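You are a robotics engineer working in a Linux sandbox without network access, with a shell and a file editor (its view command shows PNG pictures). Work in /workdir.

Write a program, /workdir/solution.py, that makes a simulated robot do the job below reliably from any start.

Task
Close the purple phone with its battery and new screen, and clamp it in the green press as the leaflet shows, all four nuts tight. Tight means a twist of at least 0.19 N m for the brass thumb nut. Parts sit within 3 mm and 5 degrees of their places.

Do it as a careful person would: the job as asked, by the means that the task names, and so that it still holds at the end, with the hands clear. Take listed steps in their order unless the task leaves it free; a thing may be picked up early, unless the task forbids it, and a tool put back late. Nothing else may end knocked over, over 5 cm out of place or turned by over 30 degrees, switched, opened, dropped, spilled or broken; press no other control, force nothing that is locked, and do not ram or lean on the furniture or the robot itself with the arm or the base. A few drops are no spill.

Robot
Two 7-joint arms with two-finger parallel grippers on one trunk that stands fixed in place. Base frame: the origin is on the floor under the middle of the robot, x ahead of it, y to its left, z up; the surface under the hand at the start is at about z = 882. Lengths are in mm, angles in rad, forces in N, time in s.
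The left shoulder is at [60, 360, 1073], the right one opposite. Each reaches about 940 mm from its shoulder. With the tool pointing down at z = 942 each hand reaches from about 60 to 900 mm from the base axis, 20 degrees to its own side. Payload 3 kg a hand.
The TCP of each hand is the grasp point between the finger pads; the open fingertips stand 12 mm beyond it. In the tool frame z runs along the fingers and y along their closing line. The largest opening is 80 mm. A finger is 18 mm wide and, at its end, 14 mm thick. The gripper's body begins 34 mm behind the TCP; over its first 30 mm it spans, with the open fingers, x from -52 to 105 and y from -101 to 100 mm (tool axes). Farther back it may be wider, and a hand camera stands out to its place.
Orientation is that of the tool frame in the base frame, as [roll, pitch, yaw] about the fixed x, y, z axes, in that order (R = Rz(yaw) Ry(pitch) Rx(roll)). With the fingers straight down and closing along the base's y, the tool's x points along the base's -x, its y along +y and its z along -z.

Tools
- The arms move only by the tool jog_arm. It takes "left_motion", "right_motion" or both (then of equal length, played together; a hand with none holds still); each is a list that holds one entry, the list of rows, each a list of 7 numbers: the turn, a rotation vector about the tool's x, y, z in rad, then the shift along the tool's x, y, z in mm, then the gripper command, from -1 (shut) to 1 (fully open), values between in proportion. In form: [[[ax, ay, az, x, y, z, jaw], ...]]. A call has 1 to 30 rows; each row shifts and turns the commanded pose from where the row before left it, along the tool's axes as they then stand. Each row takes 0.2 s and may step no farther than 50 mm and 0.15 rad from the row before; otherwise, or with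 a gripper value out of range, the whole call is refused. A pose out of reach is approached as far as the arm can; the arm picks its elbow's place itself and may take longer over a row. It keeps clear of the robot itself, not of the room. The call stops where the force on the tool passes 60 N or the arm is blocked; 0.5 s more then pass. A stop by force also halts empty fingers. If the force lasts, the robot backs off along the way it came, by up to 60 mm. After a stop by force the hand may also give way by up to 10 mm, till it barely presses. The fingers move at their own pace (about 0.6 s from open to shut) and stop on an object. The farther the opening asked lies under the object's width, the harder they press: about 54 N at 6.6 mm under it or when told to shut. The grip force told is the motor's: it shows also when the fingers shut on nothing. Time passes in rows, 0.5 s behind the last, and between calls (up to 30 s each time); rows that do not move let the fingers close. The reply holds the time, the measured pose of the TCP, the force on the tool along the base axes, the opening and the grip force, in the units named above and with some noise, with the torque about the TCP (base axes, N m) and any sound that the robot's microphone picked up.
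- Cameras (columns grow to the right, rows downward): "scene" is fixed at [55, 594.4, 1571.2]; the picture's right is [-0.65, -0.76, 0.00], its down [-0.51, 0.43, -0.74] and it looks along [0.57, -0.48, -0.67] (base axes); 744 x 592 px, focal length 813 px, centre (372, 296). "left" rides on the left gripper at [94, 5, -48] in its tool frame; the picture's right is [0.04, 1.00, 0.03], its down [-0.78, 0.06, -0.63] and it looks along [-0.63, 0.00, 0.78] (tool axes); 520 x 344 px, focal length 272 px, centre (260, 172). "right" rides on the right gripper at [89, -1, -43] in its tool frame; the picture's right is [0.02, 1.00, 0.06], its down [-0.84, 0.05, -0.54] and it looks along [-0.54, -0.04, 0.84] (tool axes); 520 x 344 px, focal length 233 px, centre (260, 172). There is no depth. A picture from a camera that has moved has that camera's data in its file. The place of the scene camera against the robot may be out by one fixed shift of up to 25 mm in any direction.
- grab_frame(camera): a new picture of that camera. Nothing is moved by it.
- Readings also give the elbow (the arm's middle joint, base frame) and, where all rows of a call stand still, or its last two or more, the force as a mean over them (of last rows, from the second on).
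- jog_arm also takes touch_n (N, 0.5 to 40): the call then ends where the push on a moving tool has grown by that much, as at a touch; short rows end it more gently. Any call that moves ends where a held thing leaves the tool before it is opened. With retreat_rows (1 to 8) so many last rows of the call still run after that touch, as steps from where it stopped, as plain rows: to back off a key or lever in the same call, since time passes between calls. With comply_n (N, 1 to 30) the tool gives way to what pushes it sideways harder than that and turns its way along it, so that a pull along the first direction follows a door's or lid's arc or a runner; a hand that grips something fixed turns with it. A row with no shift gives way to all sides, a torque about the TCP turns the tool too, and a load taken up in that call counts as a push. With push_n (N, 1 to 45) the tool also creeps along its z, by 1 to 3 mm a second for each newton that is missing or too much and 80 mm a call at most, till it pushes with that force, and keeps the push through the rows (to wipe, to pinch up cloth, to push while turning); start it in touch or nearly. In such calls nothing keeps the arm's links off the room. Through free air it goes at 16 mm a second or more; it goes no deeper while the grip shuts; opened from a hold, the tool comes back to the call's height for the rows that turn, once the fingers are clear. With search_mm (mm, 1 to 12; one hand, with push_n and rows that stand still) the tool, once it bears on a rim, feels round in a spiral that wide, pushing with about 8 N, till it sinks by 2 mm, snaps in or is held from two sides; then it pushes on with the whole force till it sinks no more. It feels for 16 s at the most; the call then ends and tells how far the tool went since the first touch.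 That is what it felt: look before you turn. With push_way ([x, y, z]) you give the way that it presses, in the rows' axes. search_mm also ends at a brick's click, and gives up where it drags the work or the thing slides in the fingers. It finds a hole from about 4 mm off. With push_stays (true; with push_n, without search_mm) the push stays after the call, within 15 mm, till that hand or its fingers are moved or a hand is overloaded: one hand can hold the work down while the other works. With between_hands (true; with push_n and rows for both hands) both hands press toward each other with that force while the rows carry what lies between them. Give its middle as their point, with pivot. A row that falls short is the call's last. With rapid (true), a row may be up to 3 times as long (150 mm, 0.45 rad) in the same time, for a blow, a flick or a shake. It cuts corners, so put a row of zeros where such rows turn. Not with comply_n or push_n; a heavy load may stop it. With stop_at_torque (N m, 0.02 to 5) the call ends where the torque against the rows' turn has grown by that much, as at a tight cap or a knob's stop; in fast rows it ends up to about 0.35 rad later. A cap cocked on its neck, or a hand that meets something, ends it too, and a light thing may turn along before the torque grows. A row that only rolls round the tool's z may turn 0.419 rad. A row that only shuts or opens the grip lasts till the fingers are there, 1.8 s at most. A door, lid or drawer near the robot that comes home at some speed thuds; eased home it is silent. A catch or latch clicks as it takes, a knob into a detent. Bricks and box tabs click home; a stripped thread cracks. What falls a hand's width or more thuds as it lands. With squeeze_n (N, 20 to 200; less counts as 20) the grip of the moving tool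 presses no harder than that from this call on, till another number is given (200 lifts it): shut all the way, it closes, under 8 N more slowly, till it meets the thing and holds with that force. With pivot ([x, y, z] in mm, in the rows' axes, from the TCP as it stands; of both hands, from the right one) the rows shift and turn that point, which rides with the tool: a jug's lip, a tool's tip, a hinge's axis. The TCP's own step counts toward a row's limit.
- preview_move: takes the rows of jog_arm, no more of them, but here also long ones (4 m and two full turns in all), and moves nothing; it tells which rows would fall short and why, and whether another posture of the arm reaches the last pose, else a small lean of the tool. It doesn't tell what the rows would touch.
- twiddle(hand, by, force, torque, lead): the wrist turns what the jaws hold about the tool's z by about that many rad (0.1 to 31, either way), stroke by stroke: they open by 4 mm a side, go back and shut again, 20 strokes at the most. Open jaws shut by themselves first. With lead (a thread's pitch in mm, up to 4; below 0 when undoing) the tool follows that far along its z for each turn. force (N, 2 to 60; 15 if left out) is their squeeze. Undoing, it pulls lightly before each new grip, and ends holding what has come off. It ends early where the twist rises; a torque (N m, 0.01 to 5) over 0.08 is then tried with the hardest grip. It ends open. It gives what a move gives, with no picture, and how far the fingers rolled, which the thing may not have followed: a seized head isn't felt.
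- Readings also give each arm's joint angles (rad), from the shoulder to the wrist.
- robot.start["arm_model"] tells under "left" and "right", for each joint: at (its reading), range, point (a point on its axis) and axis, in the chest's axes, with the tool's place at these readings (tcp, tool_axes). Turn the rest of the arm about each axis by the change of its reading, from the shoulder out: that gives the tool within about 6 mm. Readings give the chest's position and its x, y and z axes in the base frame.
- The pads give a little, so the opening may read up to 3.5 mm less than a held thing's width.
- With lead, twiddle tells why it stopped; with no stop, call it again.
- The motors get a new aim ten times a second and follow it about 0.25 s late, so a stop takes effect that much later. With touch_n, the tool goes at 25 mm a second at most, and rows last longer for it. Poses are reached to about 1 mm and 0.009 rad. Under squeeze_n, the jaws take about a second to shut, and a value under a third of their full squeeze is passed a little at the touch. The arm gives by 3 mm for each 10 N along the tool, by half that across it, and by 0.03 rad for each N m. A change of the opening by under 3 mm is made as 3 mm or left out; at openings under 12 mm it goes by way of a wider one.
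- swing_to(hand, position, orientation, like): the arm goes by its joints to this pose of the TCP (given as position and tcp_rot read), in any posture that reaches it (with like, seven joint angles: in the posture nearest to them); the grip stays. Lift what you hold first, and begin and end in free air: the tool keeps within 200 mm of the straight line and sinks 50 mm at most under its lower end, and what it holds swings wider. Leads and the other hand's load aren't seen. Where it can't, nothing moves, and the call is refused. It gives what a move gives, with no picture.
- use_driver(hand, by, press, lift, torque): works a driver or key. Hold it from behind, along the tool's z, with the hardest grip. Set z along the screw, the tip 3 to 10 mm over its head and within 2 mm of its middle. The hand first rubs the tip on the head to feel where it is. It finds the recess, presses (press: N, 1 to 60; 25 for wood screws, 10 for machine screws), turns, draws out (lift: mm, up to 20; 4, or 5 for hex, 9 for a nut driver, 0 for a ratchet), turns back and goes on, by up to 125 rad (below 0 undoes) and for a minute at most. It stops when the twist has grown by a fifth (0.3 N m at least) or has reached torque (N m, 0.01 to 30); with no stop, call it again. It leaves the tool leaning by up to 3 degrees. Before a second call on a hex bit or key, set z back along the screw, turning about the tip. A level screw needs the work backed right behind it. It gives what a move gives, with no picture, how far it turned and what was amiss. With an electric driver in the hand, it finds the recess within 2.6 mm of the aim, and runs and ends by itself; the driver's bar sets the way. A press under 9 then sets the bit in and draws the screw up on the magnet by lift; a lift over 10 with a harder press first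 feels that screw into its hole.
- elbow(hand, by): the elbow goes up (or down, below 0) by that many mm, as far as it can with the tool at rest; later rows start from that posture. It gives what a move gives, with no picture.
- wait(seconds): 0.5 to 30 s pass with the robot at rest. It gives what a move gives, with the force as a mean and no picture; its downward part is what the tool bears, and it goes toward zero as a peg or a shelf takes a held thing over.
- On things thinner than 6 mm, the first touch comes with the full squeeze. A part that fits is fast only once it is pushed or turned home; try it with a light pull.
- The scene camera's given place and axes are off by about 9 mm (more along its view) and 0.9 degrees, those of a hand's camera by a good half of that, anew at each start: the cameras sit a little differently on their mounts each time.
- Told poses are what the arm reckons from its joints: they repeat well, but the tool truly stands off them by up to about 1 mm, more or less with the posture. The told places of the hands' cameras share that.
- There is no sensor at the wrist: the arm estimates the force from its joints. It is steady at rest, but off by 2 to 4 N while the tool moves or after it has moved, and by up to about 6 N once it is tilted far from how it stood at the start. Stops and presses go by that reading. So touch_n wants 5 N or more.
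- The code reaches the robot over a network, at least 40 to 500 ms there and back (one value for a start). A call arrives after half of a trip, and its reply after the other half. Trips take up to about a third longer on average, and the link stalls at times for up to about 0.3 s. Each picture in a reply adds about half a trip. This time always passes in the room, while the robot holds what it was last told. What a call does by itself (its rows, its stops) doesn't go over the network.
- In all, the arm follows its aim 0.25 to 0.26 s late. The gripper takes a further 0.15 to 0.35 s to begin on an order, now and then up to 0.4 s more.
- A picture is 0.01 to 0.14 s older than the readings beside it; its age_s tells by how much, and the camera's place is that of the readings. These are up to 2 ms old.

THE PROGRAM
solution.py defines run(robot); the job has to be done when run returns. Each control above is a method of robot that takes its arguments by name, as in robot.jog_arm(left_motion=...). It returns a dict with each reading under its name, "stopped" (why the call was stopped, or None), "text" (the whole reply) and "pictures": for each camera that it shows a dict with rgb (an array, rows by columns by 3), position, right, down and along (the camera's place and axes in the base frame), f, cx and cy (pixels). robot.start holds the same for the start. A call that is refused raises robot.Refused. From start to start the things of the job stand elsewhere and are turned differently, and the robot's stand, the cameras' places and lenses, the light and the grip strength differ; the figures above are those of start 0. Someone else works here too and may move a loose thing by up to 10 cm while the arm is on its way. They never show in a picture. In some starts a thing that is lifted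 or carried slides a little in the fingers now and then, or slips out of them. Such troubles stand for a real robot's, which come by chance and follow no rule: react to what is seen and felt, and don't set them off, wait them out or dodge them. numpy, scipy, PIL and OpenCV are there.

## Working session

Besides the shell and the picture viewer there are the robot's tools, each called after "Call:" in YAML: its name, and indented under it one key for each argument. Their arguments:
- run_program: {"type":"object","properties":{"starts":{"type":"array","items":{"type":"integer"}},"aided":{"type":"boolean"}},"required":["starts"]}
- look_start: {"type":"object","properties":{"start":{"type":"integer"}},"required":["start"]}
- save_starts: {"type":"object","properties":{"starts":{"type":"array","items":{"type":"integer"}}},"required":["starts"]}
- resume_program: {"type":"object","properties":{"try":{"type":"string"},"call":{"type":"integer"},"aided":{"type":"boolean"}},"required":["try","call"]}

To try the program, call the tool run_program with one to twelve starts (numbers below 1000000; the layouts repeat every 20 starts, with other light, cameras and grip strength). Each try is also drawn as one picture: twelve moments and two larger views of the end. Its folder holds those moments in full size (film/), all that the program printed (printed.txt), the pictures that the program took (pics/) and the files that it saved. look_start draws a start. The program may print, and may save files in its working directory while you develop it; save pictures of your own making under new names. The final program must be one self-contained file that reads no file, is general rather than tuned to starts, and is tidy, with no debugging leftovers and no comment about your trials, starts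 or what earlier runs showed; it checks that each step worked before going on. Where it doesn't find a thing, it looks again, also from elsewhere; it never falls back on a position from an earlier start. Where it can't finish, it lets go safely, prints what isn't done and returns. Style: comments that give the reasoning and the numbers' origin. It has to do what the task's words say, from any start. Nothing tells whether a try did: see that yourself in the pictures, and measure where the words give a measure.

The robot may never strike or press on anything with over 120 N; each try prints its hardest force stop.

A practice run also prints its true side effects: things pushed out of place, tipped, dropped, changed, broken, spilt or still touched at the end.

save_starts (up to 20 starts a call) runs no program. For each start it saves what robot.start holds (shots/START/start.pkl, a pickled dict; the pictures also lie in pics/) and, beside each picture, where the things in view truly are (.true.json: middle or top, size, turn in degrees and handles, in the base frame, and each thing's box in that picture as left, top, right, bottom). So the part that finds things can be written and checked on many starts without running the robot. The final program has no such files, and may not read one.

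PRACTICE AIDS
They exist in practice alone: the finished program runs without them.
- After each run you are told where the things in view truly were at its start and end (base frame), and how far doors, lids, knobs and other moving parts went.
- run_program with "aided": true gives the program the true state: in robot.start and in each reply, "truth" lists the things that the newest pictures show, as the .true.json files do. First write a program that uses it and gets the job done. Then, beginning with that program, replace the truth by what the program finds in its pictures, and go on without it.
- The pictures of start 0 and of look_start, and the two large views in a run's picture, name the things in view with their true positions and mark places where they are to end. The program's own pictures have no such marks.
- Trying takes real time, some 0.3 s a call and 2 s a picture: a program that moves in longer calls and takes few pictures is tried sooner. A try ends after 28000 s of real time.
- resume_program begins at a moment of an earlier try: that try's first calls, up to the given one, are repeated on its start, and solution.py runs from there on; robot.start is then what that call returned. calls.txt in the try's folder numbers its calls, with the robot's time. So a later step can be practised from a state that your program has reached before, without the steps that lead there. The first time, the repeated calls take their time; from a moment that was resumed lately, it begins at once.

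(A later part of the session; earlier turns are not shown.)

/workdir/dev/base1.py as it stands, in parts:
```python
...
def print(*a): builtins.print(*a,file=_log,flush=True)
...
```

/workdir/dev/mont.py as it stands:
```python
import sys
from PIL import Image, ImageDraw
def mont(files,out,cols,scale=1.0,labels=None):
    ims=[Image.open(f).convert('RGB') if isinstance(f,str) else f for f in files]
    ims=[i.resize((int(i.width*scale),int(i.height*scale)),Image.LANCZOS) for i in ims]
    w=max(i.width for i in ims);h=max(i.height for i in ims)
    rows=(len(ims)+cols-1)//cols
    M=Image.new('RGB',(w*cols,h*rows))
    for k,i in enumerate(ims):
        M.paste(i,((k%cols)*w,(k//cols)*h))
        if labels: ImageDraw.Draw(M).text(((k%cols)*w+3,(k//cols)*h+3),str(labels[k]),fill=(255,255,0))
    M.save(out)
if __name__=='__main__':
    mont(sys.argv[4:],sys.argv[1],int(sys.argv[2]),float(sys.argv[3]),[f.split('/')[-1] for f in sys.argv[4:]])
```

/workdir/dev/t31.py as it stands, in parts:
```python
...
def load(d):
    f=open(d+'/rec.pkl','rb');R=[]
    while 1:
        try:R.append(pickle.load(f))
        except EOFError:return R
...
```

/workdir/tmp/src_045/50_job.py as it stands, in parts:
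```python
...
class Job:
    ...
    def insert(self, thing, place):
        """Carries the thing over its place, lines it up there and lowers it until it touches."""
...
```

```bash
cd /workdir && cat src/50_job.py
```

```text
# ----------------------------------------------------------------- the job

class Grip:
    """How a part is held."""

    def __init__(self, spans, tips, spare, squeeze, play=0.0):
        self.spans = spans  # between the fingers: across the part and, if that fits the hand, along it
        self.tips = tips  # the fingertips' height over its underside
        self.spare = spare  # how much higher they may stay and still hold it
        self.squeeze = squeeze
        self.play = play  # how far from its middle the fingers may take it


GENTLE, FULL = 20, 200  # the least and the greatest squeeze that can be asked for
GRIPS = {
    PAD: Grip([59], 0.8, 2.5, GENTLE, play=20),
    PHONE: Grip([59], 1.2, 3.0, 25, play=20),
    BATTERY: Grip([50, 62], 1.0, 1.8, GENTLE, play=16),
    SCREEN: Grip([58.4], -0.7, 2.0, GENTLE, play=20),  # so thin that the tips reach past it, beside its pedestal
    PLATE: Grip([HANDLE_WIDTH], 11, 8.0, FULL),
    SPACER: Grip([20], 1.2, 3.0, 40),  # these two firmly, or a touch on the stud cocks them between the pads
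    NUT: Grip([27.6], 4.0, 5.5, FULL),
}
GAP = 8.0  # the open jaws leave half of this on each side of a part
CARRY = 92.0  # over the bench; the studs end at 60 mm and a nut on them at 73
LEAD = 1.25 / (2 * np.pi)  # an M8 thread, per radian
FREE_TURN = 4.6 * 2 * np.pi  # a nut meets its spacer 6 to 7 mm down the stud, after five turns or more
FLAT = np.pi / 2  # a nut offers the jaws the same faces again after a quarter turn
SNUG = 0.1  # N m; a free nut takes 0.02
TIGHT = 0.22  # a little more than the 0.19 asked for
TWIST_DOUBT = 0.16  # three times the scatter of one reading
AMPLE = 0.45  # a nut this tight is left alone: another try would only push the press round
BEAR_DOWN = 7.0  # the arm's give at 20 N; by its weight alone the press may slide round from 0.3 N m on


class Place:
    """Where a part belongs: on or in which thing, at which offset, and how deep under the mouth of its guides."""

    def __init__(self, host, offset, depth):
        self.host, self.offset, self.depth = host, offset, depth

    @property
    def pose(self):
        return self.host.pose @ shift(*self.offset)


def hand_points(opening):
    """Points on the underside of the hand, in the tool frame."""
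    points = []
    for middle, half, _ in hand_solids(opening):
        ticks = [np.linspace(-size, size, int(size / 4) + 3) for size in half[:2]] + [[half[2]]]
        points.append(middle + np.stack(np.meshgrid(*ticks), -1).reshape(-1, 3))
    return np.vstack(points)


def is_tight(nut):
    """The twist only grows as a nut goes down, so the mean of its last readings errs on the safe side."""
    return nut.twists[-1] > TIGHT and any(np.mean(nut.twists[-count:]) > TIGHT + TWIST_DOUBT / np.sqrt(count)
                                          for count in range(1, len(nut.twists)))


class Job:
    def __init__(self, robot):
        self.left, self.right = self.arms = Arm(robot, "left"), Arm(robot, "right")
        self.scene, self.press = None, None
        self.landmark = None  # what shows where the press stands: itself, or the pressure plate once that hides it
        self.arm = None  # the one that is over the work; the other is parked
        self.balked = []  # tool poses at which a grasp has failed

    # ---- getting about

    def travel(self, arm, target, height=CARRY + FINGERTIP):
        """Goes to the target by way of a height that clears everything on the bench."""
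        waypoints = [shift(z=self.scene.bench + height - pose[2, 3]) @ pose for pose in (arm.aim, target)
                     if pose[2, 3] < self.scene.bench + height - 3]
        arm.go(*waypoints, target, stride=ROW_SHIFT / (2.5 if arm.load else 1))  # what slips out is not flung

    def other(self, arm):
        return self.right if arm is self.left else self.left

    def berth(self, arm):
        return shift(380, arm.way * max(arm.way * self.press.pose[1, 3] + 350, 380), self.scene.bench + 320) @ DOWN

    def park(self, arm):
        self.travel(arm, self.berth(arm))
        with contextlib.suppress(Trouble):  # the elbow wanders over many moves, until it is in the other hand's way
            arm.swing(arm.pose)

    def engage(self, arm):
        if self.arm is not arm:
            self.park(self.other(arm))
            self.arm = arm

    def engage_for(self, pose):
        """Takes the arm that reaches the pose best, but does not change arms without need."""
        self.engage(max(self.arms, key=lambda arm: (arm.ease(pose), arm is self.arm)))

    def view(self, arm, point, distance, angle, lean=0.0):
        """Takes a picture of the point, from this distance and with the hand at this heading."""
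        hand = turn(z=angle) @ turn(y=lean) @ DOWN
        # The camera sits at about (90, 0, -45) in the tool frame. Between 0 and 50 degrees
        # from the fingers' line it sees the bench, beyond that the fingers.
        sighted = np.array([90, 0, -45]) + distance * np.array([-np.sin(0.5), 0, np.cos(0.5)])
        arm.opening = 80.0
        self.travel(arm, arm.within_reach(shift(*point) @ hand @ shift(*-sighted)))
        return arm.look()

    # ---- finding the work

    def survey(self):
        """Looks over the bench in front of the robot, finds the press and calibrates both cameras on it."""
        scene = self.scene = Scene()
        self.arm, shots = None, []
        for arm in self.arms:
            arm.eye = Eye()
        for lean, x in ((0.25, 470), (0.15, 620), (0.45, 330)):
            for arm, y in ((self.right, -170), (self.left, 230)):
                shots.append(self.view(arm, [x, y, scene.bench], 410, 0, lean))
                scene.find(PRESS, shots[-1])
            if scene.things and len(shots) > 2:
                break
        else:
            raise Trouble("the press is not to be seen")
        self.press = self.landmark = scene.things[0]
        self.press.loose = False
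        for arm in self.arms:
            self.engage(arm)
            self.calibrate(arm)
        scene.find_back(self.press, shots)
        for shot in shots:
            scene.refresh(shot)
        note("survey missing", {model.name: scene.missing(model) for model in KIT if scene.missing(model)})

    def calibrate(self, arm):
        """Finds where the camera truly sits on the hand: only then does the press stand still in all views."""
        scene, press, known = self.scene, self.press, self.press.pose
        inner = np.sign(arm.twist_range.mean())  # the way in which the wrist has room
        doubt = LYING * ([1, 1, 2, 1, 1, 1] if arm is self.arms[0] else [0.1, 0.1, 0.1, 1, 1, 0.05])
        shots = []
        for aside, distance, angle, lean in ((0, 260, 0, 0.4), (0, 200, 1.7, 0), (0, 200, 0.85, 0.3),
                                             (55, 200, 0, 0), (-55, 200, 0, 0), (0, 165, 0, 0)):
            shots.append(self.view(arm, outward(press.pose, [-10, aside, BASE_TOP]), distance,
                                   heading(press.pose) + inner * angle, lean))
            lined_up = [shot for shot in shots if scene.line_up(press, shot)]
            if lined_up:
                scene.fit(press, lined_up, doubt, NARROW, calibrate=True)
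            note("  cal", min(scene.edge_share(press, [shot]) for shot in shots), len(lined_up), step_between(np.eye(4), arm.eye.error) * [1, 1, 1, 1e3, 1e3, 1e3], scene.scale * 100, press.pose, level=len(shots) < 6)
        if min(scene.edge_share(press, [shot]) for shot in shots) < 0.45:
            raise Trouble(f"the {arm.side} camera could not be calibrated")
        if arm is self.arms[0]:
            scene.bench, scene.scale_doubt = press.pose[2, 3], 1e-6
        elif level_distance(known, press.pose) > 5:
            raise Trouble("the press has been moved")
        else:  # each arm's told poses are off in their own way
            arm.bias = known @ np.linalg.inv(press.pose)
            note("  bias", step_between(known, press.pose) * [1, 1, 1, 1e3, 1e3, 1e3])
            arm.aim, press.pose = arm.bias @ arm.aim, known

    def search(self, model):
        """Looks over the bench, piece by piece, until all parts of this kind are accounted for."""
        scene, shots = self.scene, []
        spots = [self.press.pose @ shift(x, y) for x in (0, 170) for y in (130, -60, -270)]
        for spot in sorted(spots, key=lambda spot: level_distance(spot, self.arm.aim)):
            self.engage_for(spot)
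            shots.append(self.view(self.arm, spot[:3, 3], 270, heading(self.press.pose), 0.1))
            scene.refresh(shots[-1])
            if not scene.missing(model):
                return
        scene.find_fallen(model, shots)
        if not scene.loose(model):
            raise Trouble(f"no {model.name} is to be seen")

    def follow_press(self, shot):
        """Measures the press anew, as it stands loose."""
        scene, press, before = self.scene, self.press, self.press.pose
        scene.fit(press, [shot], STANDING, NARROW[1:])
        note("  press", scene.edge_share(press, [shot]), step_between(before, press.pose) * [1, 1, 1, 1e3, 1e3, 1e3], press.pose, truth=press)
        lost = scene.belies(press, shot, 100, 0.25)
        change, press.pose = press.pose @ np.linalg.inv(before), before
        if lost:
            raise Trouble("the press is not where it was")
        scene.move_press(change)

    def look_at_press(self, angle=0.0):
        """Takes a picture of the whole press, in which it can be followed also if it has been pushed far."""
        shot = self.view(self.arm, outward(self.press.pose, [-10, 0, BASE_TOP]), 190, heading(self.press.pose) + angle)
        if self.scene.edge_share(self.press, [shot]) < 0.6:
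            self.scene.catch_up(self.landmark, shot)
        return shot

    # ---- taking a part

    def choose(self, things, goal):
        """Takes the arm and returns the thing that suit each other and the goal best."""
        def merit(pair):
            arm, thing = pair
            fetch, bring = arm.ease(thing.pose), arm.ease(goal)
            return 10 * min(fetch, 0) + min(fetch, bring), arm is self.arm, -level_distance(thing.pose, goal)

        arm, thing = max(((arm, thing) for arm in self.arms for thing in things), key=merit)
        self.engage(arm)
        return thing

    def grasps(self, thing):
        """The ways to take the thing: the tool's pose in its frame, and the span between the fingers."""
        model, grip, scale = thing.model, GRIPS[thing.model], self.scene.scale
        tips = grip.tips * scale
        if model.symmetry:
            ways = [(turn(z=quarter * np.pi / 2 + half) @ shift(x, 0, tips), span)
                    for quarter, span in enumerate(grip.spans) for half in (0, np.pi)
                    for x in {0, grip.play, -grip.play}]
        elif tilt(thing.pose) < TIPPED:
            foot = shift(z=model.height * scale) @ DOWN if thing.pose[2, 2] < 0 else shift()
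            ways = [(foot @ turn(z=spin) @ shift(z=max(tips, 10 * abs(lean))) @ turn(y=lean), grip.spans[0])
                    for spin in np.arange(36) * np.pi / 18 for lean in (0, -0.35, 0.35)]  # to lean away from the press
        else:  # from straight above, by the ends of its level diameter
            level = np.linalg.inv(thing.pose) @ shift(*self.scene.middle(thing) - 4 * UP)
            facing = np.arctan2(thing.pose[1, 2], thing.pose[0, 2])
            halves = (np.pi,) if tilt(thing.pose) > 1 else (np.pi, 0)  # it is righted best if it faces the camera
            ways = [(level @ turn(z=facing + half), grip.spans[0]) for half in halves]
        return [(way @ shift(z=FINGERTIP) @ DOWN, span * scale) for way, span in ways]

    def plan_grasp(self, thing, goal, shot):
        """Settles on the grasp that keeps best clear of the neighbours, the mat's edge and the leaflet."""
        scene, arm = self.scene, self.arm
        others = [other for other in scene.things + scene.pedestals if other is not thing]

        def merit(way):
            grasp, span = way
            tool = thing.pose @ grasp
            points = outward(tool, hand_points(span + GAP))
            in_mat = (points[:, 2] < scene.bench + MAT - 1) * sample(shot.colour("blue"), shot.pixels(points)[None])
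            wrist = min(arm.wrist_room(tool), arm.wrist_room(self.turned(thing.model, goal, grasp) @ grasp))
            failures = sum(level_distance(tool, pose) < 10 and abs(wrap(heading(tool) - heading(pose), np.pi)) < 0.5
                           for pose in self.balked)
            clearance = min(scene.clearance(points, others), points[:, 2].min() - scene.bench + 6)
            # All in mm of clearance, of which 1 is little and 5 are plenty. A straight wrist and a square hold
            # settle the ties; a leaning hold is the last resort, as the thing must be set down again from it.
            return (min(4 * (clearance - 1), clearance, 5) + 0.25 * min(scene.room(points), 20)
                    - min(0.4 * in_mat.sum(), 6) - 6 * failures + 30 * min(wrist - 0.3, 0)
                    - abs(wrap(heading(tool) - heading(self.press.pose))) - 0.1 * np.hypot(*grasp[:2, 3])
                    - 22 * tilt(grasp))

        thing.grasp, thing.span = max(self.grasps(thing), key=merit)
        note("  grasp", thing.pose @ thing.grasp, "clear", scene.clearance(outward(thing.pose @ thing.grasp, hand_points(thing.span + GAP)), others), "room", scene.room(outward(thing.pose @ thing.grasp, hand_points(thing.span + GAP))), "merit", merit((thing.grasp, thing.span)))

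    def turned(self, model, goal, grasp):
        """Of the goal's equivalent turns, the one that suits the wrist."""
        if model is NUT:  # wound back, so that the first stroke is a long one
            return goal @ turn(z=self.arm.twist_range[1] - 0.4 + self.arm.bearing(goal) - heading(goal @ grasp))
        if not model.symmetry:
            return goal @ turn(z=-heading(grasp))
        return min((goal @ turn(z=angle) for angle in np.arange(0, 6, model.symmetry)),
                   key=lambda pose: abs(wrap(heading(pose @ grasp) - heading(goal))))

    def give_up_on(self, thing, shot):
        """Someone has moved the thing. It is forgotten, and the same shot may show where it is now."""
        self.scene.things.remove(thing)
        self.scene.refresh(shot)
        raise Trouble(f"the {thing.model.name} is not where it was")

    def approach(self, thing, goal):
        """Measures the thing and its neighbours from afar, and the thing again with the hand just over it."""
        scene, arm = self.scene, self.arm
        far = self.view(arm, thing.pose[:3, 3], 200, heading(self.press.pose))
        shots = [far]
        if tilt(thing.pose) > 0.03 or not scene.confirm(thing, shots) or scene.edge_share(thing, shots) < 0.8:
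            shots.append(self.view(arm, thing.pose[:3, 3] + [0, 70 * arm.way, 0], 200, heading(self.press.pose)))
            if not scene.confirm(thing, shots):
                self.give_up_on(thing, far)
        for other in scene.things:
            if other.loose and tilt(other.pose) < 0.03 and 0 < level_distance(other.pose, thing.pose) < 110:
< truncated lines 273-413 >
...it up there and lowers it until it touches."""
        arm, model = self.arm, thing.model
        if not model.symmetry:  # a round part's frame is turned to the hand's
            thing.grasp = turn(z=-heading(thing.grasp)) @ thing.grasp
        spin = np.linalg.inv(place.pose) @ self.turned(model, place.pose, thing.grasp)

        def tool(height, offset=(0, 0)):
            return place.pose @ spin @ shift(*offset, height) @ thing.grasp

        self.travel(arm, tool(self.scene.bench + CARRY - place.pose[2, 3]), CARRY + thing.grasp[2, 3])
        self.measure_held(thing, place.host)
        # The jaws centre it sideways, so a miss is most likely a lengthwise one.
        for offset in ((0, 0), (0, 0), (1.3, 0), (-1.3, 0), (0, 1.3), (0, -1.3)):
            arm.go(tool(place.depth + 5), stride=20)
            self.measure_held(thing, place.host)
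            note("  off", offset, step_between(tool(place.depth + 5), arm.pose) * [1, 1, 1, 1e3, 1e3, 1e3])
            # The fingers come to rest on the phone's rim before the battery is down.
            end = place.depth + FINGERTIP - thing.grasp[2, 3] if model is BATTERY else 0
            short = arm.feel(tool(place.depth + 3, offset), tool(end - 2, offset), force=10, stride=2) - 2
            note("  down", short, step_between(tool(end), arm.pose) * [1, 1, 1, 1e3, 1e3, 1e3], arm.reading("ft_force"), arm.width)
            # From half way down its guides it slides the rest by itself.
            if short < max(3.5, place.depth / 2) and (model is not NUT or self.start_thread(thing)):
                thing.pose = place.pose @ spin
                return
            self.check_hold()
            arm.go(shift(z=tool(place.depth + 5)[2, 3] - arm.aim[2, 3]) @ arm.aim, stride=10)
        raise Trouble(f"the {model.name} does not go in")

    def sits(self, thing, shot):
        """Whether the shot shows the thing at its pose, within the task's 3 mm and 5 degrees."""
        flat = thing.model is not SPACER
        seen = Thing(thing.model if flat else SPACER_ON_PLATE, thing.pose)
        share = self.scene.fit(seen, [shot], np.repeat([3, 0.02 if flat else 1e-6], 3))
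        note("  inspect", share, self.scene.colour_match(seen, shot), step_between(thing.pose, seen.pose) * [1, 1, 1, 1e3, 1e3, 1e3], truth=seen)
        if np.any(np.abs(step_between(thing.pose, seen.pose)) > [3, 3, 5, 0.12, 0.12, 0.087]):
            return False  # one picture tells height and tilt less well
        if flat:
            return share > 0.55 and self.scene.colour_match(seen, shot)[0] > 0.4
        return share > 0.68  # a bare stud, its hole and the plate's corner pass for up to 0.6 of a spacer's edges

    def take_stock(self, thing, place):
        """Looks at the press after a try. Tells whether the thing is in its place, be it put or fallen there."""
        scene, shot = self.scene, self.look_at_press()
        self.follow_press(shot)
        if thing.loose or thing.model is NUT:  # a nut is left on its stud only if it held when pulled
            return thing in scene.things and not thing.loose
        if thing in scene.things:
            scene.things.remove(thing)
        thing.pose = place.pose
        if self.sits(thing, shot) or any(self.sits(thing, self.look_at_press(angle)) for angle in (-0.6, 0.6)):
            scene.things.append(thing)
        return thing in scene.things

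    def add(self, model, place):
        """Brings one part of this kind to its place in the press."""
        scene, thing, trouble = self.scene, None, "it does not sit right"
        for _ in range(8):
            try:
                self.clear_hand()
                if thing and self.take_stock(thing, place):
                    return thing
                note("ADD", model.name)
                if scene.missing(model):
                    self.search(model)
                goal, loose = place.pose, scene.loose(model)
                thing = self.choose([thing] if thing in loose else loose, goal)
                self.approach(thing, goal)
                self.pick(thing)
                # If it is held askew, or the place is the other arm's, the next try begins by setting it aside.
                if thing.grasp[2, 2] < -np.cos(0.1) and self.arm.ease(goal) >= 0:
                    self.insert(thing, place)
                    self.release()
            except Trouble as latest:
                note("TROUBLE", latest)
                trouble = latest
        raise Trouble(f"a {model.name} could not be put in: {trouble}")

    def lies_flat(self, bay):
        """Whether the battery is down on the floor of its bay. It takes two views to tell heights this well."""
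        shots = [self.look_at_press(angle) for angle in (0.7, -0.7)]
        self.follow_press(shots[-1])
        phone, battery = Thing(PHONE, bay.host.pose), Thing(BATTERY, bay.pose)
        for thing in (phone, battery):
            self.scene.fit(thing, shots, SETTLED, NARROW)
        _, _, height, roll, pitch, _ = step_between(phone.pose @ shift(*bay.offset), battery.pose)
        note("  flat", height + (abs(roll) * BATTERY.width + abs(pitch) * BATTERY.length) / 2, step_between(phone.pose, battery.pose) * [1, 1, 1, 1e3, 1e3, 1e3], self.scene.edge_share(phone, shots), self.scene.edge_share(battery, shots), truth=battery)
        return height + (abs(roll) * BATTERY.width + abs(pitch) * BATTERY.length) / 2 < 1.5  # half the bay's depth

    def seat_battery(self, bay):
        """The battery drops the last bit and may stay on the edge of its bay. The shut fingertips wiggle it home."""
        arm = self.arm
        for reach in (2.5, 3.5, 4.5):
            top = bay.pose @ shift(z=BATTERY.height + FINGERTIP) @ DOWN
            arm.opening = 0.0
            self.travel(arm, shift(z=20) @ top)
            arm.feel(shift(z=-4) @ top, force=6, stride=2)
            pressed = shift(z=arm.pose[2, 3] - arm.aim[2, 3] - 2.5) @ arm.aim  # the arm gives by this much at 8 N
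            note("  rub", arm.pose[2, 3] - top[2, 3], arm.reading("ft_force"))
            cross = (0, 0), (1, 0), (-1, 0), (0, 0), (0, 1), (0, -1), (0, 0)
            arm.play([pressed @ shift(reach * x, reach * y) for x, y in cross for _ in range(3)])
            note("  rubbed", arm.pose[2, 3] - top[2, 3], arm.reading("ft_force"))
            self.let_go()
            if self.lies_flat(bay):
                return
        raise Trouble("the battery does not lie flat in its bay")

    # ---- the nuts

    def stroke(self, nut, angle, stride=ROW_ROLL, bear_down=False, **options):
        """Turns the gripped nut by the angle, or as far as the wrist can. Tells why the robot stopped early."""
        arm = self.arm
        before, end = arm.twist(arm.pose), arm.twist_range[0]
        angle = min(angle, before - end - 0.3, 1.1 * (arm.wrist - end - 0.25))  # other joints do a tenth of a roll
        start = shift(*(arm.pose - arm.aim)[:2, 3]) @ arm.aim  # the stud has drawn the hand toward its axis
        if bear_down:  # slanting toward the shoulder, as the arm gives outward by 0.3 of what it gives upward
            start[:3, 3] = arm.pose[:3, 3] + BEAR_DOWN * np.r_[0.3 * unit((arm.shoulder - start)[:2, 3]), -1]
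        stopped = arm.roll(start, angle, angle * LEAD * self.scene.scale, stride, **options)
        nut.turned += before - arm.twist(arm.pose)
        note("  stroke", angle, nut.turned / 2 / np.pi, bool(stopped), arm.pose, arm.reading("ft_force"), arm.wrist, arm.width, truth=nut, level=1)
        return stopped

    def start_thread(self, nut):
        """Gives a nut that bears on its stud a first turn, and tries with a light pull whether it has taken."""
        arm = self.arm
        self.check_hold()
        nut.turned = 0.0
        self.stroke(nut, 2 * np.pi, 0.3)
        seat = shift(z=arm.pose[2, 3] - arm.aim[2, 3]) @ arm.aim
        arm.play([shift(z=2.5) @ seat] * 2)  # the arm gives by this much at 8 N
        rise = arm.pose[2, 3] - seat[2, 3]
        note("  pull", rise, arm.reading("ft_force"))
        arm.play([seat])
        self.check_hold()
        return rise < 0.4

    def nut_pose(self, nut):
        """Where the turns so far have brought the nut from its pose on top of the stud."""
        return nut.pose @ shift(z=-nut.turned * LEAD * self.scene.scale) @ turn(z=-nut.turned)

    def nut_hold(self, nut):
        """The tool's pose on the nut's flats, with the wrist wound back."""
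        arm, hold = self.arm, self.nut_pose(nut) @ shift(z=GRIPS[NUT].tips + FINGERTIP) @ DOWN
        return hold @ turn(z=FLAT * np.ceil((arm.twist(hold) - arm.twist_range[1] + 0.3) / FLAT))

    def reach_nut(self, nut):
        """Puts the open fingers round a nut on its stud. Turning the others may have shifted the press."""
        self.engage_for(nut.pose)
        self.look_at_press()
        scene, arm = self.scene, self.arm
        arm.opening = nut.span + GAP
        self.travel(arm, shift(z=35) @ self.nut_hold(nut))
        shot, seen = arm.look(), Thing(NUT, self.nut_pose(nut))
        scene.things.remove(nut)
        share = scene.fit(seen, [shot], PUSHED)
        scene.things.append(nut)
        note("  nut", share, seen.pose[:3, 3] - self.nut_pose(nut)[:3, 3], seen.pose, truth=seen)
        if share < 0.3:  # chance alone gives up to 0.2
            raise Trouble("a nut is not to be seen on its stud")
        scene.move_press(seen.pose @ np.linalg.inv(self.nut_pose(nut)))
        if arm.feel(shift(z=20) @ self.nut_hold(nut), self.nut_hold(nut), force=10) > 4:
            raise Trouble("the fingers do not get round a nut")

    def grip_nut(self, nut, squeeze):
        self.arm.set_jaws(0.0, squeeze_n=squeeze)
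        self.arm.load = nut
        self.check_hold()

    def run_down(self, nut):
        """Spins the nut down, stroke by stroke, until it is just short of its spacer or runs stiffly."""
        arm = self.arm
        for _ in range(9):
            self.grip_nut(nut, GENTLE)
            nut.snug = bool(self.stroke(nut, FREE_TURN - nut.turned, stop_at_torque=0.45))
            self.check_hold()
            self.scene.move_press(shift(*0.7 * (arm.pose - nut.pose)[:2, 3]))  # the feel is truer than the picture
            self.release()
            if nut.snug or nut.turned > FREE_TURN - 0.5:
                return
            hold = self.nut_hold(nut)
            back = arm.twist(hold) - arm.twist(arm.aim)
            if arm.roll(hold @ turn(z=back), -back, stop_at_torque=0.6):
                raise Trouble("the open fingers catch on a nut")
            arm.correct_aim(0.5)

    def tighten(self, nut):
        """Turns the nut on by half a turn at most, and reads the twist that it takes. Tells whether it is tight."""
        arm, end = self.arm, nut.turned + 2.5
        for _ in range(6):
            idle = arm.torque
            self.grip_nut(nut, FULL)
            # Slowly, as the arm stops late. Only as far as one call goes, since each counts the torque's growth anew,
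            # on top of what the grip has put on. And a snug nut by little, since the press may turn along unfelt.
            growth, height = min(max(0.33 + idle - arm.torque, 0.15), 0.33), arm.pose[2, 3]
            stopped = self.stroke(nut, 0.2 if nut.snug else 1.15, 0.04, bear_down=True, stop_at_torque=growth)
            if stopped:  # the stop has eased the arm; load it again to read the twist at rest
                self.stroke(nut, 0.08, 0.03, bear_down=True)
            self.check_hold()
            held, rest = arm.torque, np.r_[arm.pose[:2, 3], height]
            self.release()
            nut.twists.append(held - arm.torque)  # the zero is read before the arm moves, as it shifts with each move
            nut.snug = bool(stopped) or nut.twists[-1] > SNUG
            note("  twist", nut.twists[-1], nut.turned / 2 / np.pi, truth=nut, level=nut.twists[-1] < 0.19)
            arm.play([shift(*rest - arm.aim[:3, 3]) @ arm.aim])
            if is_tight(nut) or nut.turned > end:
                break
        return is_tight(nut)

    def clamp(self, nuts):
        """Takes the nuts crosswise, round after round, so that the plate goes down evenly, until all stay tight."""
        pending, high, failures = list(nuts), list(nuts), 0
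        for _ in range(60):
            nut = pending.pop(0)
            note("NUT", nuts.index(nut))
            before, tight = nut.turned, False
            try:
                self.let_go()
                self.reach_nut(nut)
                if nut in high:
                    self.run_down(nut)
                    high.remove(nut)
                else:
                    tight = self.tighten(nut)
            except Trouble as trouble:
                note("TROUBLE", trouble)
                self.release()
                failures += 1
                if failures > 5:
                    raise Trouble(f"the nuts could not be tightened: {trouble}") from trouble
            if nut.turned - before > 0.6:  # the plate may have gone down, which eases the other nuts
                pending += [other for other in nuts if other not in pending + [nut] and other.twists[-1] < AMPLE]
            if not tight:
                pending.append(nut)
            if not pending:
                return
        raise Trouble(f"{len(pending)} of the nuts do not get tight")

    # ---- the whole

    def work(self):
        """The leaflet's steps. Each part's height is the sum of those under it."""
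        def place(host, x, y, height, mouth):
            return Place(host, np.array([x, y, height]) * self.scene.scale, (mouth - height) * self.scene.scale)

        try:
            self.survey()
        except Trouble:
            self.withdraw()
            self.survey()
        press = self.press
        self.add(PAD, place(press, 0, 0, BASE_TOP, GUIDE_TOP))
        phone = self.add(PHONE, place(press, 0, 0, 20.0, GUIDE_TOP))
        bay = place(phone, BAY_MIDDLE, 0, BAY_FLOOR, PHONE.height)
        self.add(BATTERY, bay)
        self.seat_battery(bay)
        self.add(SCREEN, place(press, 0, 0, 27.6, GUIDE_TOP))
        self.add(PAD, place(press, 0, 0, 30.4, GUIDE_TOP))
        self.landmark = self.add(PLATE, place(press, 0, 0, 36.2, STUD_TOP))
        for x, y in STUDS:
            self.add(SPACER, place(press, x, y, 44.2, STUD_TOP))
        self.clamp([self.add(NUT, place(press, x, y, STUD_TOP - 0.5, STUD_TOP)) for x, y in STUDS])

    def withdraw(self):
        """Puts down what is still held and takes the hand away from the work."""
        if self.arm:
            self.clear_hand()
            self.park(self.arm)


def run(robot):
    job = Job(robot)
    try:
        job.work()
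        print("The phone is closed and clamped, all four nuts are tight.")
    except Trouble as trouble:
        print(f"Not done, the phone is not clamped: {trouble}.")
    try:
        job.withdraw()
    except Trouble as trouble:
        print(f"The hand could not be taken clear: {trouble}.")
```

```bash
cd /workdir && rm -f tmp/a.png; python dev/layers.py 045; python -c "
from PIL import Image; print(Image.open('/workdir/tmp/a.png').size)"; ls runs/045_start257; cat dev/tl.py; tail -5 runs/045_start257/calls.txt | cut -c1-400
```

```text
(1488, 1195)
calls.txt
film
film.png
pics
printed.txt
solution.py
import sys
# compact timeline: one line per group that ends with a picture
for d in sys.argv[1:2]:
    lo,hi=(int(sys.argv[2]),int(sys.argv[3])) if len(sys.argv)>2 else (0,9999)
    t0=0;out=[];line=[]
    for l in open('runs/%s/calls.txt'%d):
        p=l.split();n=int(p[0]);t=float(p[1]);nm=p[3]
        if lo<=n<=hi:
            line.append('[P%d]'%n if nm=='grab_frame' else ('%.1f'%(t-t0) if nm=='jog_arm' else nm[:2]+'%.1f'%(t-t0))+(' '+' '.join(p[4:]) if p[4:] else ''))
        t0=t
    print(' '.join(line))
499 904.6 s jog_arm
500 905.5 s jog_arm
501 906.7 s jog_arm
502 909.4 s jog_arm
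503 915.2 s swing_to
```

View /workdir/tmp/a.png

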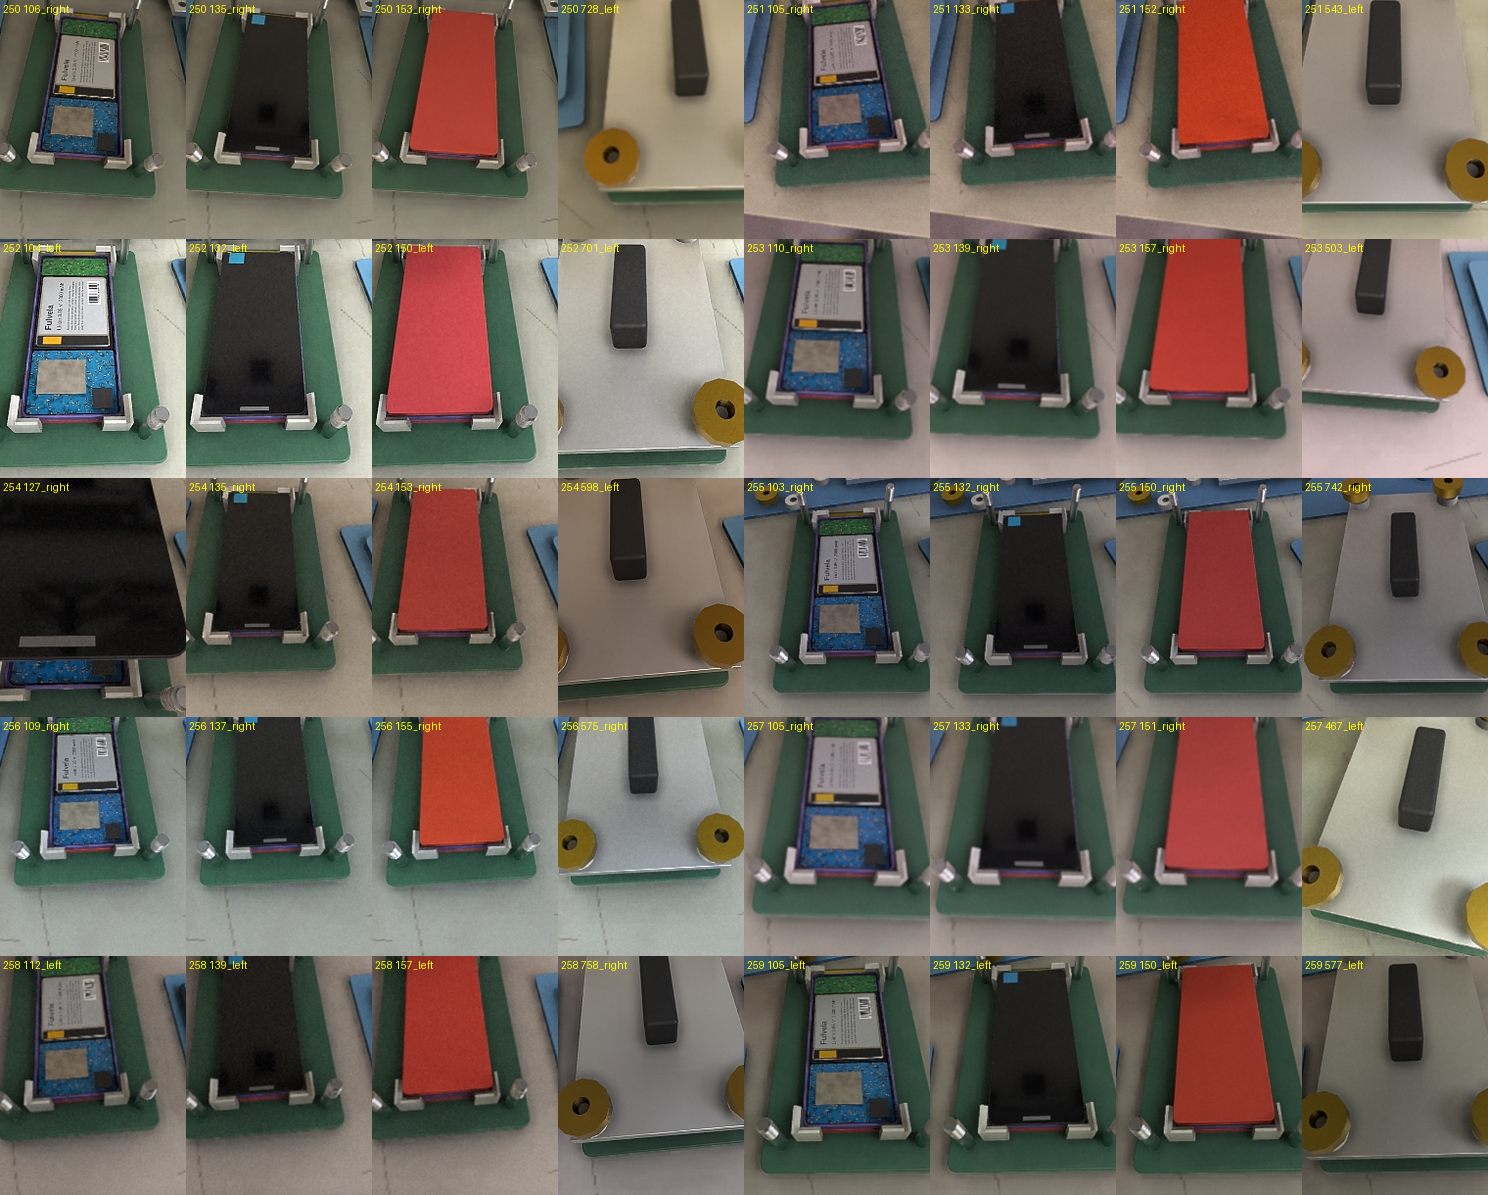

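```bash
cd /workdir; cat runs/045_start257/printed.txt; python dev/tl.py 045_start257 330 510; ls runs/045_start257/pics | tail -60 | grep png | tr '\n' ' '
```

```text
The phone is closed and clamped, all four nuts are tight.
1.1 6.3 [P332] 2.3 [P334] 2.6 2.0 3.4 1.3 3.3 1.9 3.3 1.2 3.3 1.9 3.3 1.4 3.4 1.8 3.3 1.3 3.3 1.9 3.9 1.3 1.2 5.1 [P357] 1.9 [P359] 2.6 1.7 3.3 1.7 3.7 1.8 3.3 1.7 3.3 1.8 3.4 1.3 3.3 1.8 3.3 1.3 3.4 1.7 3.3 1.3 1.1 6.5 [P382] 2.5 [P384] 2.4 1.9 3.3 1.2 3.3 1.9 3.3 1.4 3.4 1.8 3.3 1.3 3.3 2.0 3.7 1.3 3.3 1.9 3.3 1.5 1.1 6.2 [P407] 2.4 [P409] 2.4 1.2 3.0 1.6 1.7 0.9 1.1 2.0 [P418] 2.2 [P420] 2.4 1.3 2.6 1.5 0.9 1.4 1.2 1.5 1.6 0.9 1.1 2.0 [P433] 2.2 [P435] 2.5 1.1 6.7 1.7 0.9 1.4 7.1 1.7 0.9 1.4 6.7 1.8 1.0 1.1 4.8 [P451] 2.7 [P453] 2.4 1.3 6.8 1.7 0.9 1.4 6.9 1.6 1.7 0.9 1.3 1.3 1.5 2.5 0.9 1.4 1.3 1.4 1.8 0.9 1.3 1.3 1.5 2.1 0.9 1.2 2.7 [P481] 3.5 [P483] 2.5 1.3 1.4 1.5 2.1 0.9 1.2 3.3 [P492] 1.8 [P494] 2.4 1.3 2.4 1.5 1.7 0.9 1.2 2.7 sw5.8
297_left.png 299_left.png 308_left.png 317_left.png 326_left.png 328_left.png 331_left.png 336_left.png 338_left.png 347_left.png 349_left.png 351_left.png 376_left.png 378_left.png 402_left.png 404_left.png 429_left.png 431_left.png 456_left.png 458_left.png 467_left.png 469_left.png 482_left.png 485_left.png 501_left.png 504_left.png 533_left.png 535_left.png 544_left.png 546_left.png 
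```

```bash
cd /workdir && sed -n 270,416p src/50_job.py
```

```text
                self.give_up_on(thing, far)
        for other in scene.things:
            if other.loose and tilt(other.pose) < 0.03 and 0 < level_distance(other.pose, thing.pose) < 110:
                scene.confirm(other, [far], NARROW)
        scene.refresh(far)
        for _ in range(3):  # the near view may show that it is tipped, which calls for another grasp
            planned = thing.pose
            self.plan_grasp(thing, goal, far)
            arm.opening = thing.span + GAP
            hover = thing.pose @ thing.grasp @ shift(z=-38)
            if outward(hover, hand_points(arm.opening))[:, 2].min() < scene.bench + 2 * PEDESTAL:
                raise Trouble(f"the {thing.model.name} leans too steeply to be taken")
            self.travel(arm, hover)
            shots.append(arm.look())
            scene.measure(thing, shots)
            note("  lies", [round(scene.edge_share(thing, [shot]), 2).item() for shot in shots], thing.pose, truth=thing)
            if scene.belies(thing, shots[-1], 30, 0.45):
                self.give_up_on(thing, shots[-1])
            if tilt(np.linalg.inv(planned) @ thing.pose) < 0.1:
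                return
        raise Trouble(f"it cannot be told how the {thing.model.name} lies")

    def pick(self, thing):
        """Puts the fingers round the thing, grips it and lifts it off."""
        scene, arm, grip = self.scene, self.arm, GRIPS[thing.model]
        tool = thing.pose @ thing.grasp
        self.balked.append(tool)
        short = arm.feel(tool @ shift(z=-25), tool, force=8)
        note("  short", short, step_between(tool, arm.pose) * [1, 1, 1, 1e3, 1e3, 1e3], arm.reading("ft_force"))
        if short > grip.spare:
            raise Trouble(f"the fingers met something beside the {thing.model.name}")
        thing.grasp = np.linalg.inv(thing.pose) @ arm.pose
        # Shut all the way, the jaws would fold a pad once it begins to bow.
        arm.set_jaws(thing.span - 2.5 if thing.model is PAD else 0.0, squeeze_n=grip.squeeze)
        note("  gripped", arm.width, thing.span, arm.reading("finger_force"))
        arm.load, thing.loose = thing, False
        self.check_hold()
        self.balked.pop()
        scene.leave_pedestal(thing)
        arm.go(shift(z=10) @ arm.aim, stride=10)

    def holds(self):
        """The pads give, so the opening reads up to 3.5 mm less than what is held; a nut's flats take 2 more."""
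        return -5.5 < self.arm.width - self.arm.load.span < 2.5 and self.arm.reading("finger_force") > 3

    def check_hold(self):
        if not self.holds():
            raise Trouble(f"the {self.arm.load.model.name} is not between the fingers")

    def release(self):
        arm = self.arm
        if arm.load:
            span = min(arm.load.span, arm.width + 3.5)
            if arm.load.model is BATTERY:  # the fingers slip off the phone's rim, and must not pinch its sides then
                span = max(span, PHONE.width * self.scene.scale)
            arm.set_jaws(span + GAP)
            arm.load = None

    def let_go(self):
        """Opens the jaws and lifts the hand clear."""
        self.release()
        rise = self.scene.bench + CARRY + FINGERTIP - self.arm.aim[2, 3]
        if rise > 3:
            self.arm.go(shift(z=rise) @ self.arm.aim)

    def turn_over(self):
        """Passes an upturned nut to the other hand: high over the bench, face to face, with the fingers crossed."""
        giver, taker, nut = self.arm, self.other(self.arm), self.arm.load
        grasp = turn(z=heading(nut.grasp) + np.pi / 2) @ shift(z=GRIPS[NUT].tips + FINGERTIP) @ DOWN
        meeting = shift(450, 0, self.scene.bench + 350)  # before the chest, where both arms reach
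        try:
            taker.set_jaws(nut.span + 2 * GAP)
            giver.swing(meeting @ turn(x=-giver.way * np.pi / 2) @ DOWN @ turn(z=np.pi / 4))
            tool = giver.pose @ np.linalg.inv(nut.grasp) @ grasp
            taker.swing(tool @ shift(z=-160))
            taker.play([tool @ shift(z=-back) for back in (120, 80, 40)])
            if taker.play([tool], touch_n=15):
                raise Trouble("the fingers do not get round a nut")
            taker.set_jaws(0.0, squeeze_n=GENTLE)
            self.release()
            self.arm, taker.load, nut.grasp = taker, nut, grasp
            note("  handed", taker.width, taker.reading("finger_force"), taker.reading("ft_force"), truth=nut)
        finally:
            for arm in (taker, giver):
                arm.play([arm.aim @ shift(z=-back) for back in (40, 80)])
            for arm in (taker, giver):
                arm.swing(self.berth(arm))

    def set_aside(self):
        """Stands the held thing on a vacant pedestal, from where either arm can take it afresh."""
        scene, arm, thing = self.scene, self.arm, self.arm.load
        others = [other for other in scene.things if other is not thing]

        def merit(pose):  # free, in reach, and as far as may be from the press and the leaflet
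            top = pose[None, :3, 3]
            return (scene.clearance(top, others) > 20, min(arm.ease(pose) for arm in self.arms) > 0,
                    min(level_distance(pose, self.press.pose), scene.room(top)))

        spot = max((pedestal.pose for pedestal in scene.pedestals
                    if not thing.model.symmetry or pedestal.model is PEDESTALS[thing.model]), key=merit)
        if thing.model.symmetry:
            spot = self.turned(thing.model, spot, thing.grasp)
            tool = spot @ thing.grasp
        else:  # a tipped part is righted as far as the hand can lean this low, and falls flat from there
            spot = shift(*spot[:3, 3]) @ turn(z=heading(self.press.pose))
            lean = np.clip(np.arctan2(thing.grasp[2, 0], -thing.grasp[2, 2]), -0.3, 0.65)
            middle = UP * thing.model.height / 2
            tool = spot @ shift(*middle) @ turn(y=lean) @ DOWN @ shift(*-inward(thing.grasp, middle))
        self.travel(arm, shift(z=20) @ tool, CARRY + FINGERTIP + GRIPS[thing.model].tips)
        short = arm.feel(shift(z=-PEDESTAL) @ tool, force=7, stride=2)
        note("  aside", tool, short - PEDESTAL, truth=thing)
        thing.pose, thing.loose = shift(z=min(short - PEDESTAL, 0)) @ spot, True

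    def clear_hand(self):
        """Leaves the hand empty and high, whatever state a broken-off step has left it in."""
        if self.arm.load and self.holds() and self.arm.load.grasp[2, 2] > np.cos(0.1):
            self.turn_over()
        if self.arm.load and self.holds():
            self.set_aside()
        elif self.arm.load:
            self.scene.things.remove(self.arm.load)
        self.let_go()

    # ---- putting it in

    def measure_held(self, thing, host):
        """Measures how the thing sits in the fingers now and, in the same picture, what it is to go into."""
        self.check_hold()
        scene, shot = self.scene, self.arm.look()
        thing.pose = before = shot.tool @ np.linalg.inv(thing.grasp)
        if thing.model.symmetry:
            share = scene.fit(thing, [shot], HELD, WIDE[2:])
            share = scene.refit(thing, [shot], share, [before], SLID, FAR + WIDE)
        else:  # often only its near rim shows, which cannot tell forward from down; it is down that things slide
            share = scene.fit(thing, [shot], HELD_ROUND, WIDE[2:])
        note("  held", share, step_between(before, thing.pose) * [1, 1, 1, 1e3, 1e3, 1e3], self.arm.width, self.arm.reading("finger_force"), truth=thing)
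        thing.grasp = np.linalg.inv(thing.pose) @ shot.tool
        self.follow_press(shot)
        if host is not self.press:  # the phone has half a millimetre of play between the guides
            scene.fit(host, [shot], STANDING, NARROW[1:])
            note("  host", scene.edge_share(host, [shot]), step_between(self.press.pose, host.pose) * [1, 1, 1, 1e3, 1e3, 1e3], truth=host)

    def insert(self, thing, place):
        """Carries the thing over its place, lines it up there and lowers it until it touches."""
        arm, model = self.arm, thing.model
        if not model.symmetry:  # a round part's frame is turned to the hand's
            thing.grasp = turn(z=-heading(thing.grasp)) @ thing.grasp
```

```bash
cd /workdir && cat src/40_arm.py
```

```text
# ------------------------------------------------------------------ moving

ROW_SHIFT, ROW_TURN, ROW_ROLL = 45.0, 0.14, 0.41  # just under what one row may do


class Arm:
    """One arm with its hand and camera."""

    def __init__(self, robot, side):
        self.robot, self.side, self.reply = robot, side, robot.start
        self.way = 1 if side == "left" else -1  # along y, to its own side
        joints = robot.start["arm_model"][side]
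        self.shoulder = shift(*np.add(robot.start["chest position"], joints["point"][0]))
        # The last joint's range, as the tool's heading less the arm's bearing.
        self.wrist_way = -np.sign(np.dot(joints["axis"][6], joints["tool_axes"][2]))
        self.twist_range = np.sort(self.wrist_way * np.array(joints["range"][6]))
        self.eye = Eye()
        self.bias = np.eye(4)  # carries this arm's told poses into the frame that both arms share
        self.opening = 80.0  # as last asked
        self.load = None  # the thing that the jaws have been shut on
        self.aim = self.pose  # rows start from the commanded pose, which is not told and so is reckoned here

    def reading(self, name):
        return np.asarray(self.reply[f"{self.side}_{name}"], float)

    @property
    def pose(self):
        rotation = Rotation.from_euler("xyz", self.reading("tcp_rot")).as_rotvec()
        return self.bias @ from_step(np.r_[self.reading("position"), rotation])

    @property
    def width(self):
        return float(self.reading("gripper_width"))

    @property
    def torque(self):
        """About the vertical."""
        return float(self.reading("ft_torque")[2])

    def bearing(self, pose):
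        x, y = pose[:2, 3] - self.shoulder[:2, 3]
        return np.arctan2(y, x)

    def twist(self, pose):
        """About where the wrist stands when the tool has this pose."""
        middle = self.twist_range.mean()
        return middle + wrap(heading(pose) - self.bearing(pose) - middle)

    def wrist_room(self, pose):
        return np.ptp(self.twist_range) / 2 - abs(self.twist(pose) - self.twist_range.mean())

    def reach_room(self, pose):
        """How much farther the arm could stretch. Its links, from arm_model: 719 mm to the wrist, 88 across, 207."""
        x, y, z = inward(pose, self.shoulder[:3, 3])
        return 719 - np.hypot(np.hypot(x, y) - 88, z + 207)

    def ease(self, pose):
        """How far a place on the bench lies inside the ring that the upright hand reaches; 40 mm are plenty."""
        distance = level_distance(self.shoulder, pose)
        return min(distance - 260, 795 - distance, 40)

    def within_reach(self, pose):
        while self.reach_room(pose) < 20:
            pose = shift(*5 * unit(self.shoulder[:2, 3] - pose[:2, 3])) @ pose
        return pose

    def look(self):
        picture = self.robot.grab_frame(camera=self.side)["pictures"][self.side]
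        return Shot(picture, self.eye, self.pose, self.width, self.bias)

    def line(self, start, end, stride=ROW_SHIFT):
        """One pose for each row of a straight move. The hand turns the way that the wrist can."""
        swing = self.twist(end) + self.bearing(end) - self.twist(start) - self.bearing(start)
        lean = step_between(turn(z=swing) @ start, end)[3:]
        travel = end[:3, 3] - start[:3, 3]
        count = int(max(np.linalg.norm(travel) / stride, (abs(swing) + np.linalg.norm(lean)) / ROW_TURN)) + 1
        return [shift(*start[:3, 3] + part * travel) @ turn(z=part * swing) @ shift(*-start[:3, 3]) @ start
                @ turn(*part * lean) for part in np.arange(1, count + 1) / count]

    def order(self, control, **arguments):
        try:
            self.reply = control(**arguments)
        except self.robot.Refused as refusal:
            raise Trouble(f"a move of the {self.side} arm was refused ({refusal})") from refusal

    def play(self, path, **options):
        """Runs through the poses, a row for each. Returns why the robot stopped early, or None."""
        for first in range(0, len(path), 30):
            poses = [self.aim] + path[first:first + 30]
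            steps = [step_between(start, end) for start, end in zip(poses, poses[1:])]
            rows = [np.r_[step[3:], step[:3], self.opening / 40 - 1].tolist() for step in steps]
            self.order(self.robot.jog_arm, **{f"{self.side}_motion": [rows]}, **options)
            self.aim = poses[-1]
            if self.reply["stopped"]:
                self.aim = self.pose
                return self.reply["stopped"]
        return None

    def go(self, *waypoints, stride=ROW_SHIFT):
        """Moves through free air."""
        path = []
        for start, end in zip((self.aim,) + waypoints, waypoints):
            path += self.line(start, end, stride) + [end]  # the row at rest lets the lagging arm catch up
        travel = np.linalg.norm(path[-1][:3, 3] - self.aim[:3, 3])
        stopped = self.play(path)
        miss = step_between(self.aim, self.pose)
        note("  go", self.side, self.aim, miss[:3], miss[3:] * 1000, level=1)
        if stopped or np.linalg.norm(miss[:3]) > 8 or np.linalg.norm(miss[3:]) > 0.06:
            self.aim = self.pose
            raise Trouble(f"the {self.side} arm did not get where it was sent ({stopped or 'it fell short'})")
        self.correct_aim(min(0.3 + travel / 200, 0.85))

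    def correct_aim(self, trust):
        """The reckoning drifts with the way gone, while a free move lands only 0.3 mm off by chance."""
        self.aim = self.aim @ from_step(step_between(self.aim, self.pose) * np.repeat([trust, 0.3], 3))

    def feel(self, *waypoints, force, stride=5.0):
        """Moves slowly and stops at a touch. Returns how far short of the last waypoint the tool stands."""
        path = []
        for start, end in zip((self.aim,) + waypoints, waypoints):
            path += self.line(start, end, stride)
        if self.play(path, touch_n=force):
            # The commanded pose is left on the line, as far along as the tool got.
            way = unit(end[:3, 3] - start[:3, 3])
            self.aim = shift(*way * (way @ (self.pose[:3, 3] - end[:3, 3]))) @ end
        return unit(end[:3, 3] - start[:3, 3]) @ (end[:3, 3] - self.pose[:3, 3])

    def swing(self, pose):
        """Goes by the joints to a pose high over the bench, in the posture most like the one that it began in."""
        told = np.linalg.inv(self.bias) @ pose
        self.order(self.robot.swing_to, hand=self.side, position=told[:3, 3].tolist(),
                   orientation=Rotation.from_matrix(told[:3, :3]).as_euler("xyz").tolist(),
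                   like=list(self.robot.start[f"{self.side}_joint angles"]))
        note("  swing", self.side, self.reading("joint angles"), step_between(pose, self.pose) * [1, 1, 1, 1e3, 1e3, 1e3], level=1)
        self.aim = self.pose
        if self.reply["stopped"]:
            raise Trouble(f"the {self.side} arm did not get where it was sent ({self.reply['stopped']})")

    def set_jaws(self, opening, **options):
        self.opening = opening
        self.play([self.aim], **options)

    def roll(self, start, angle, sink=0.0, stride=ROW_ROLL, **options):
        """Steps to the start, then turns about the tool's axis, clockwise as seen from above, and sinks along it."""
        count = int(abs(angle) / stride) + 1
        path = self.line(self.aim, start)
        path += [start @ shift(z=part * sink) @ turn(z=part * angle) for part in np.arange(1, count + 1) / count]
        stopped = self.play(path, **options)
        if abs(step_between(self.aim, self.pose)[5]) > 0.08:  # the wrist has come to its stop
            self.aim = self.pose
        return stopped

    @property
    def wrist(self):
        """The wrist's true twist."""
        return self.wrist_way * self.reading("joint angles")[6]
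```

```bash
cd /workdir && cat > dev/t50.py <<'E'
import sys,glob,json,numpy as np;sys.path.insert(0,'dev')
from mont import mont
from PIL import Image
d='runs/'+sys.argv[1];lo=int(sys.argv[2])
F=sorted((f for f in glob.glob(d+'/pics/*.png')),key=lambda f:int(f.split('/')[-1].split('_')[0]))
F=[f for f in F if int(f.split('/')[-1].split('_')[0])>=lo]
ims=[];lab=[]
for f in F:
    j=json.load(open(f[:-4]+'.json'));r=j['right']
    h=np.degrees(np.arctan2(r[1],r[0]))-90
    print(f.split('/')[-1],np.round(j['position']),round(h,1))
    ims.append(Image.open(f).rotate(180));lab.append(f.split('/')[-1][:-4]+' %.0f'%h)
mont(ims,'tmp/a.png',5,0.56,lab)
E
rm -f tmp/a.png; python dev/t50.py 045_start257 347
```

```text
347_left.png [ 301.   47. 1062.] -20.0
349_left.png [ 301.   47. 1062.] -20.1
351_left.png [ 261.   28. 1035.] 26.3
376_left.png [ 303.   50. 1062.] -20.3
378_left.png [ 377.  -87. 1036.] 25.3
402_left.png [ 301.   48. 1062.] -21.3
404_left.png [ 230.   -8. 1034.] 8.7
429_left.png [ 312.   70. 1061.] -29.2
431_left.png [ 406.  -10. 1035.] 25.1
456_left.png [ 309.   69. 1061.] -29.6
458_left.png [ 273.   43. 1030.] 26.2
467_left.png [ 308.   69. 1062.] -29.2
469_left.png [ 317.  -26. 1030.] -28.2
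482_left.png [ 304.   87. 1062.] -48.3
485_left.png [ 228.   66. 1029.] -13.6
501_left.png [ 343.  106. 1062.] -61.3
504_left.png [ 381.  -29. 1030.] 2.4
533_left.png [ 341.  106. 1063.] -61.3
535_left.png [ 312. -109. 1030.] 26.9
544_left.png [ 347.  117. 1062.] -67.1
546_left.png [ 249.  122. 1030.] -39.1
```

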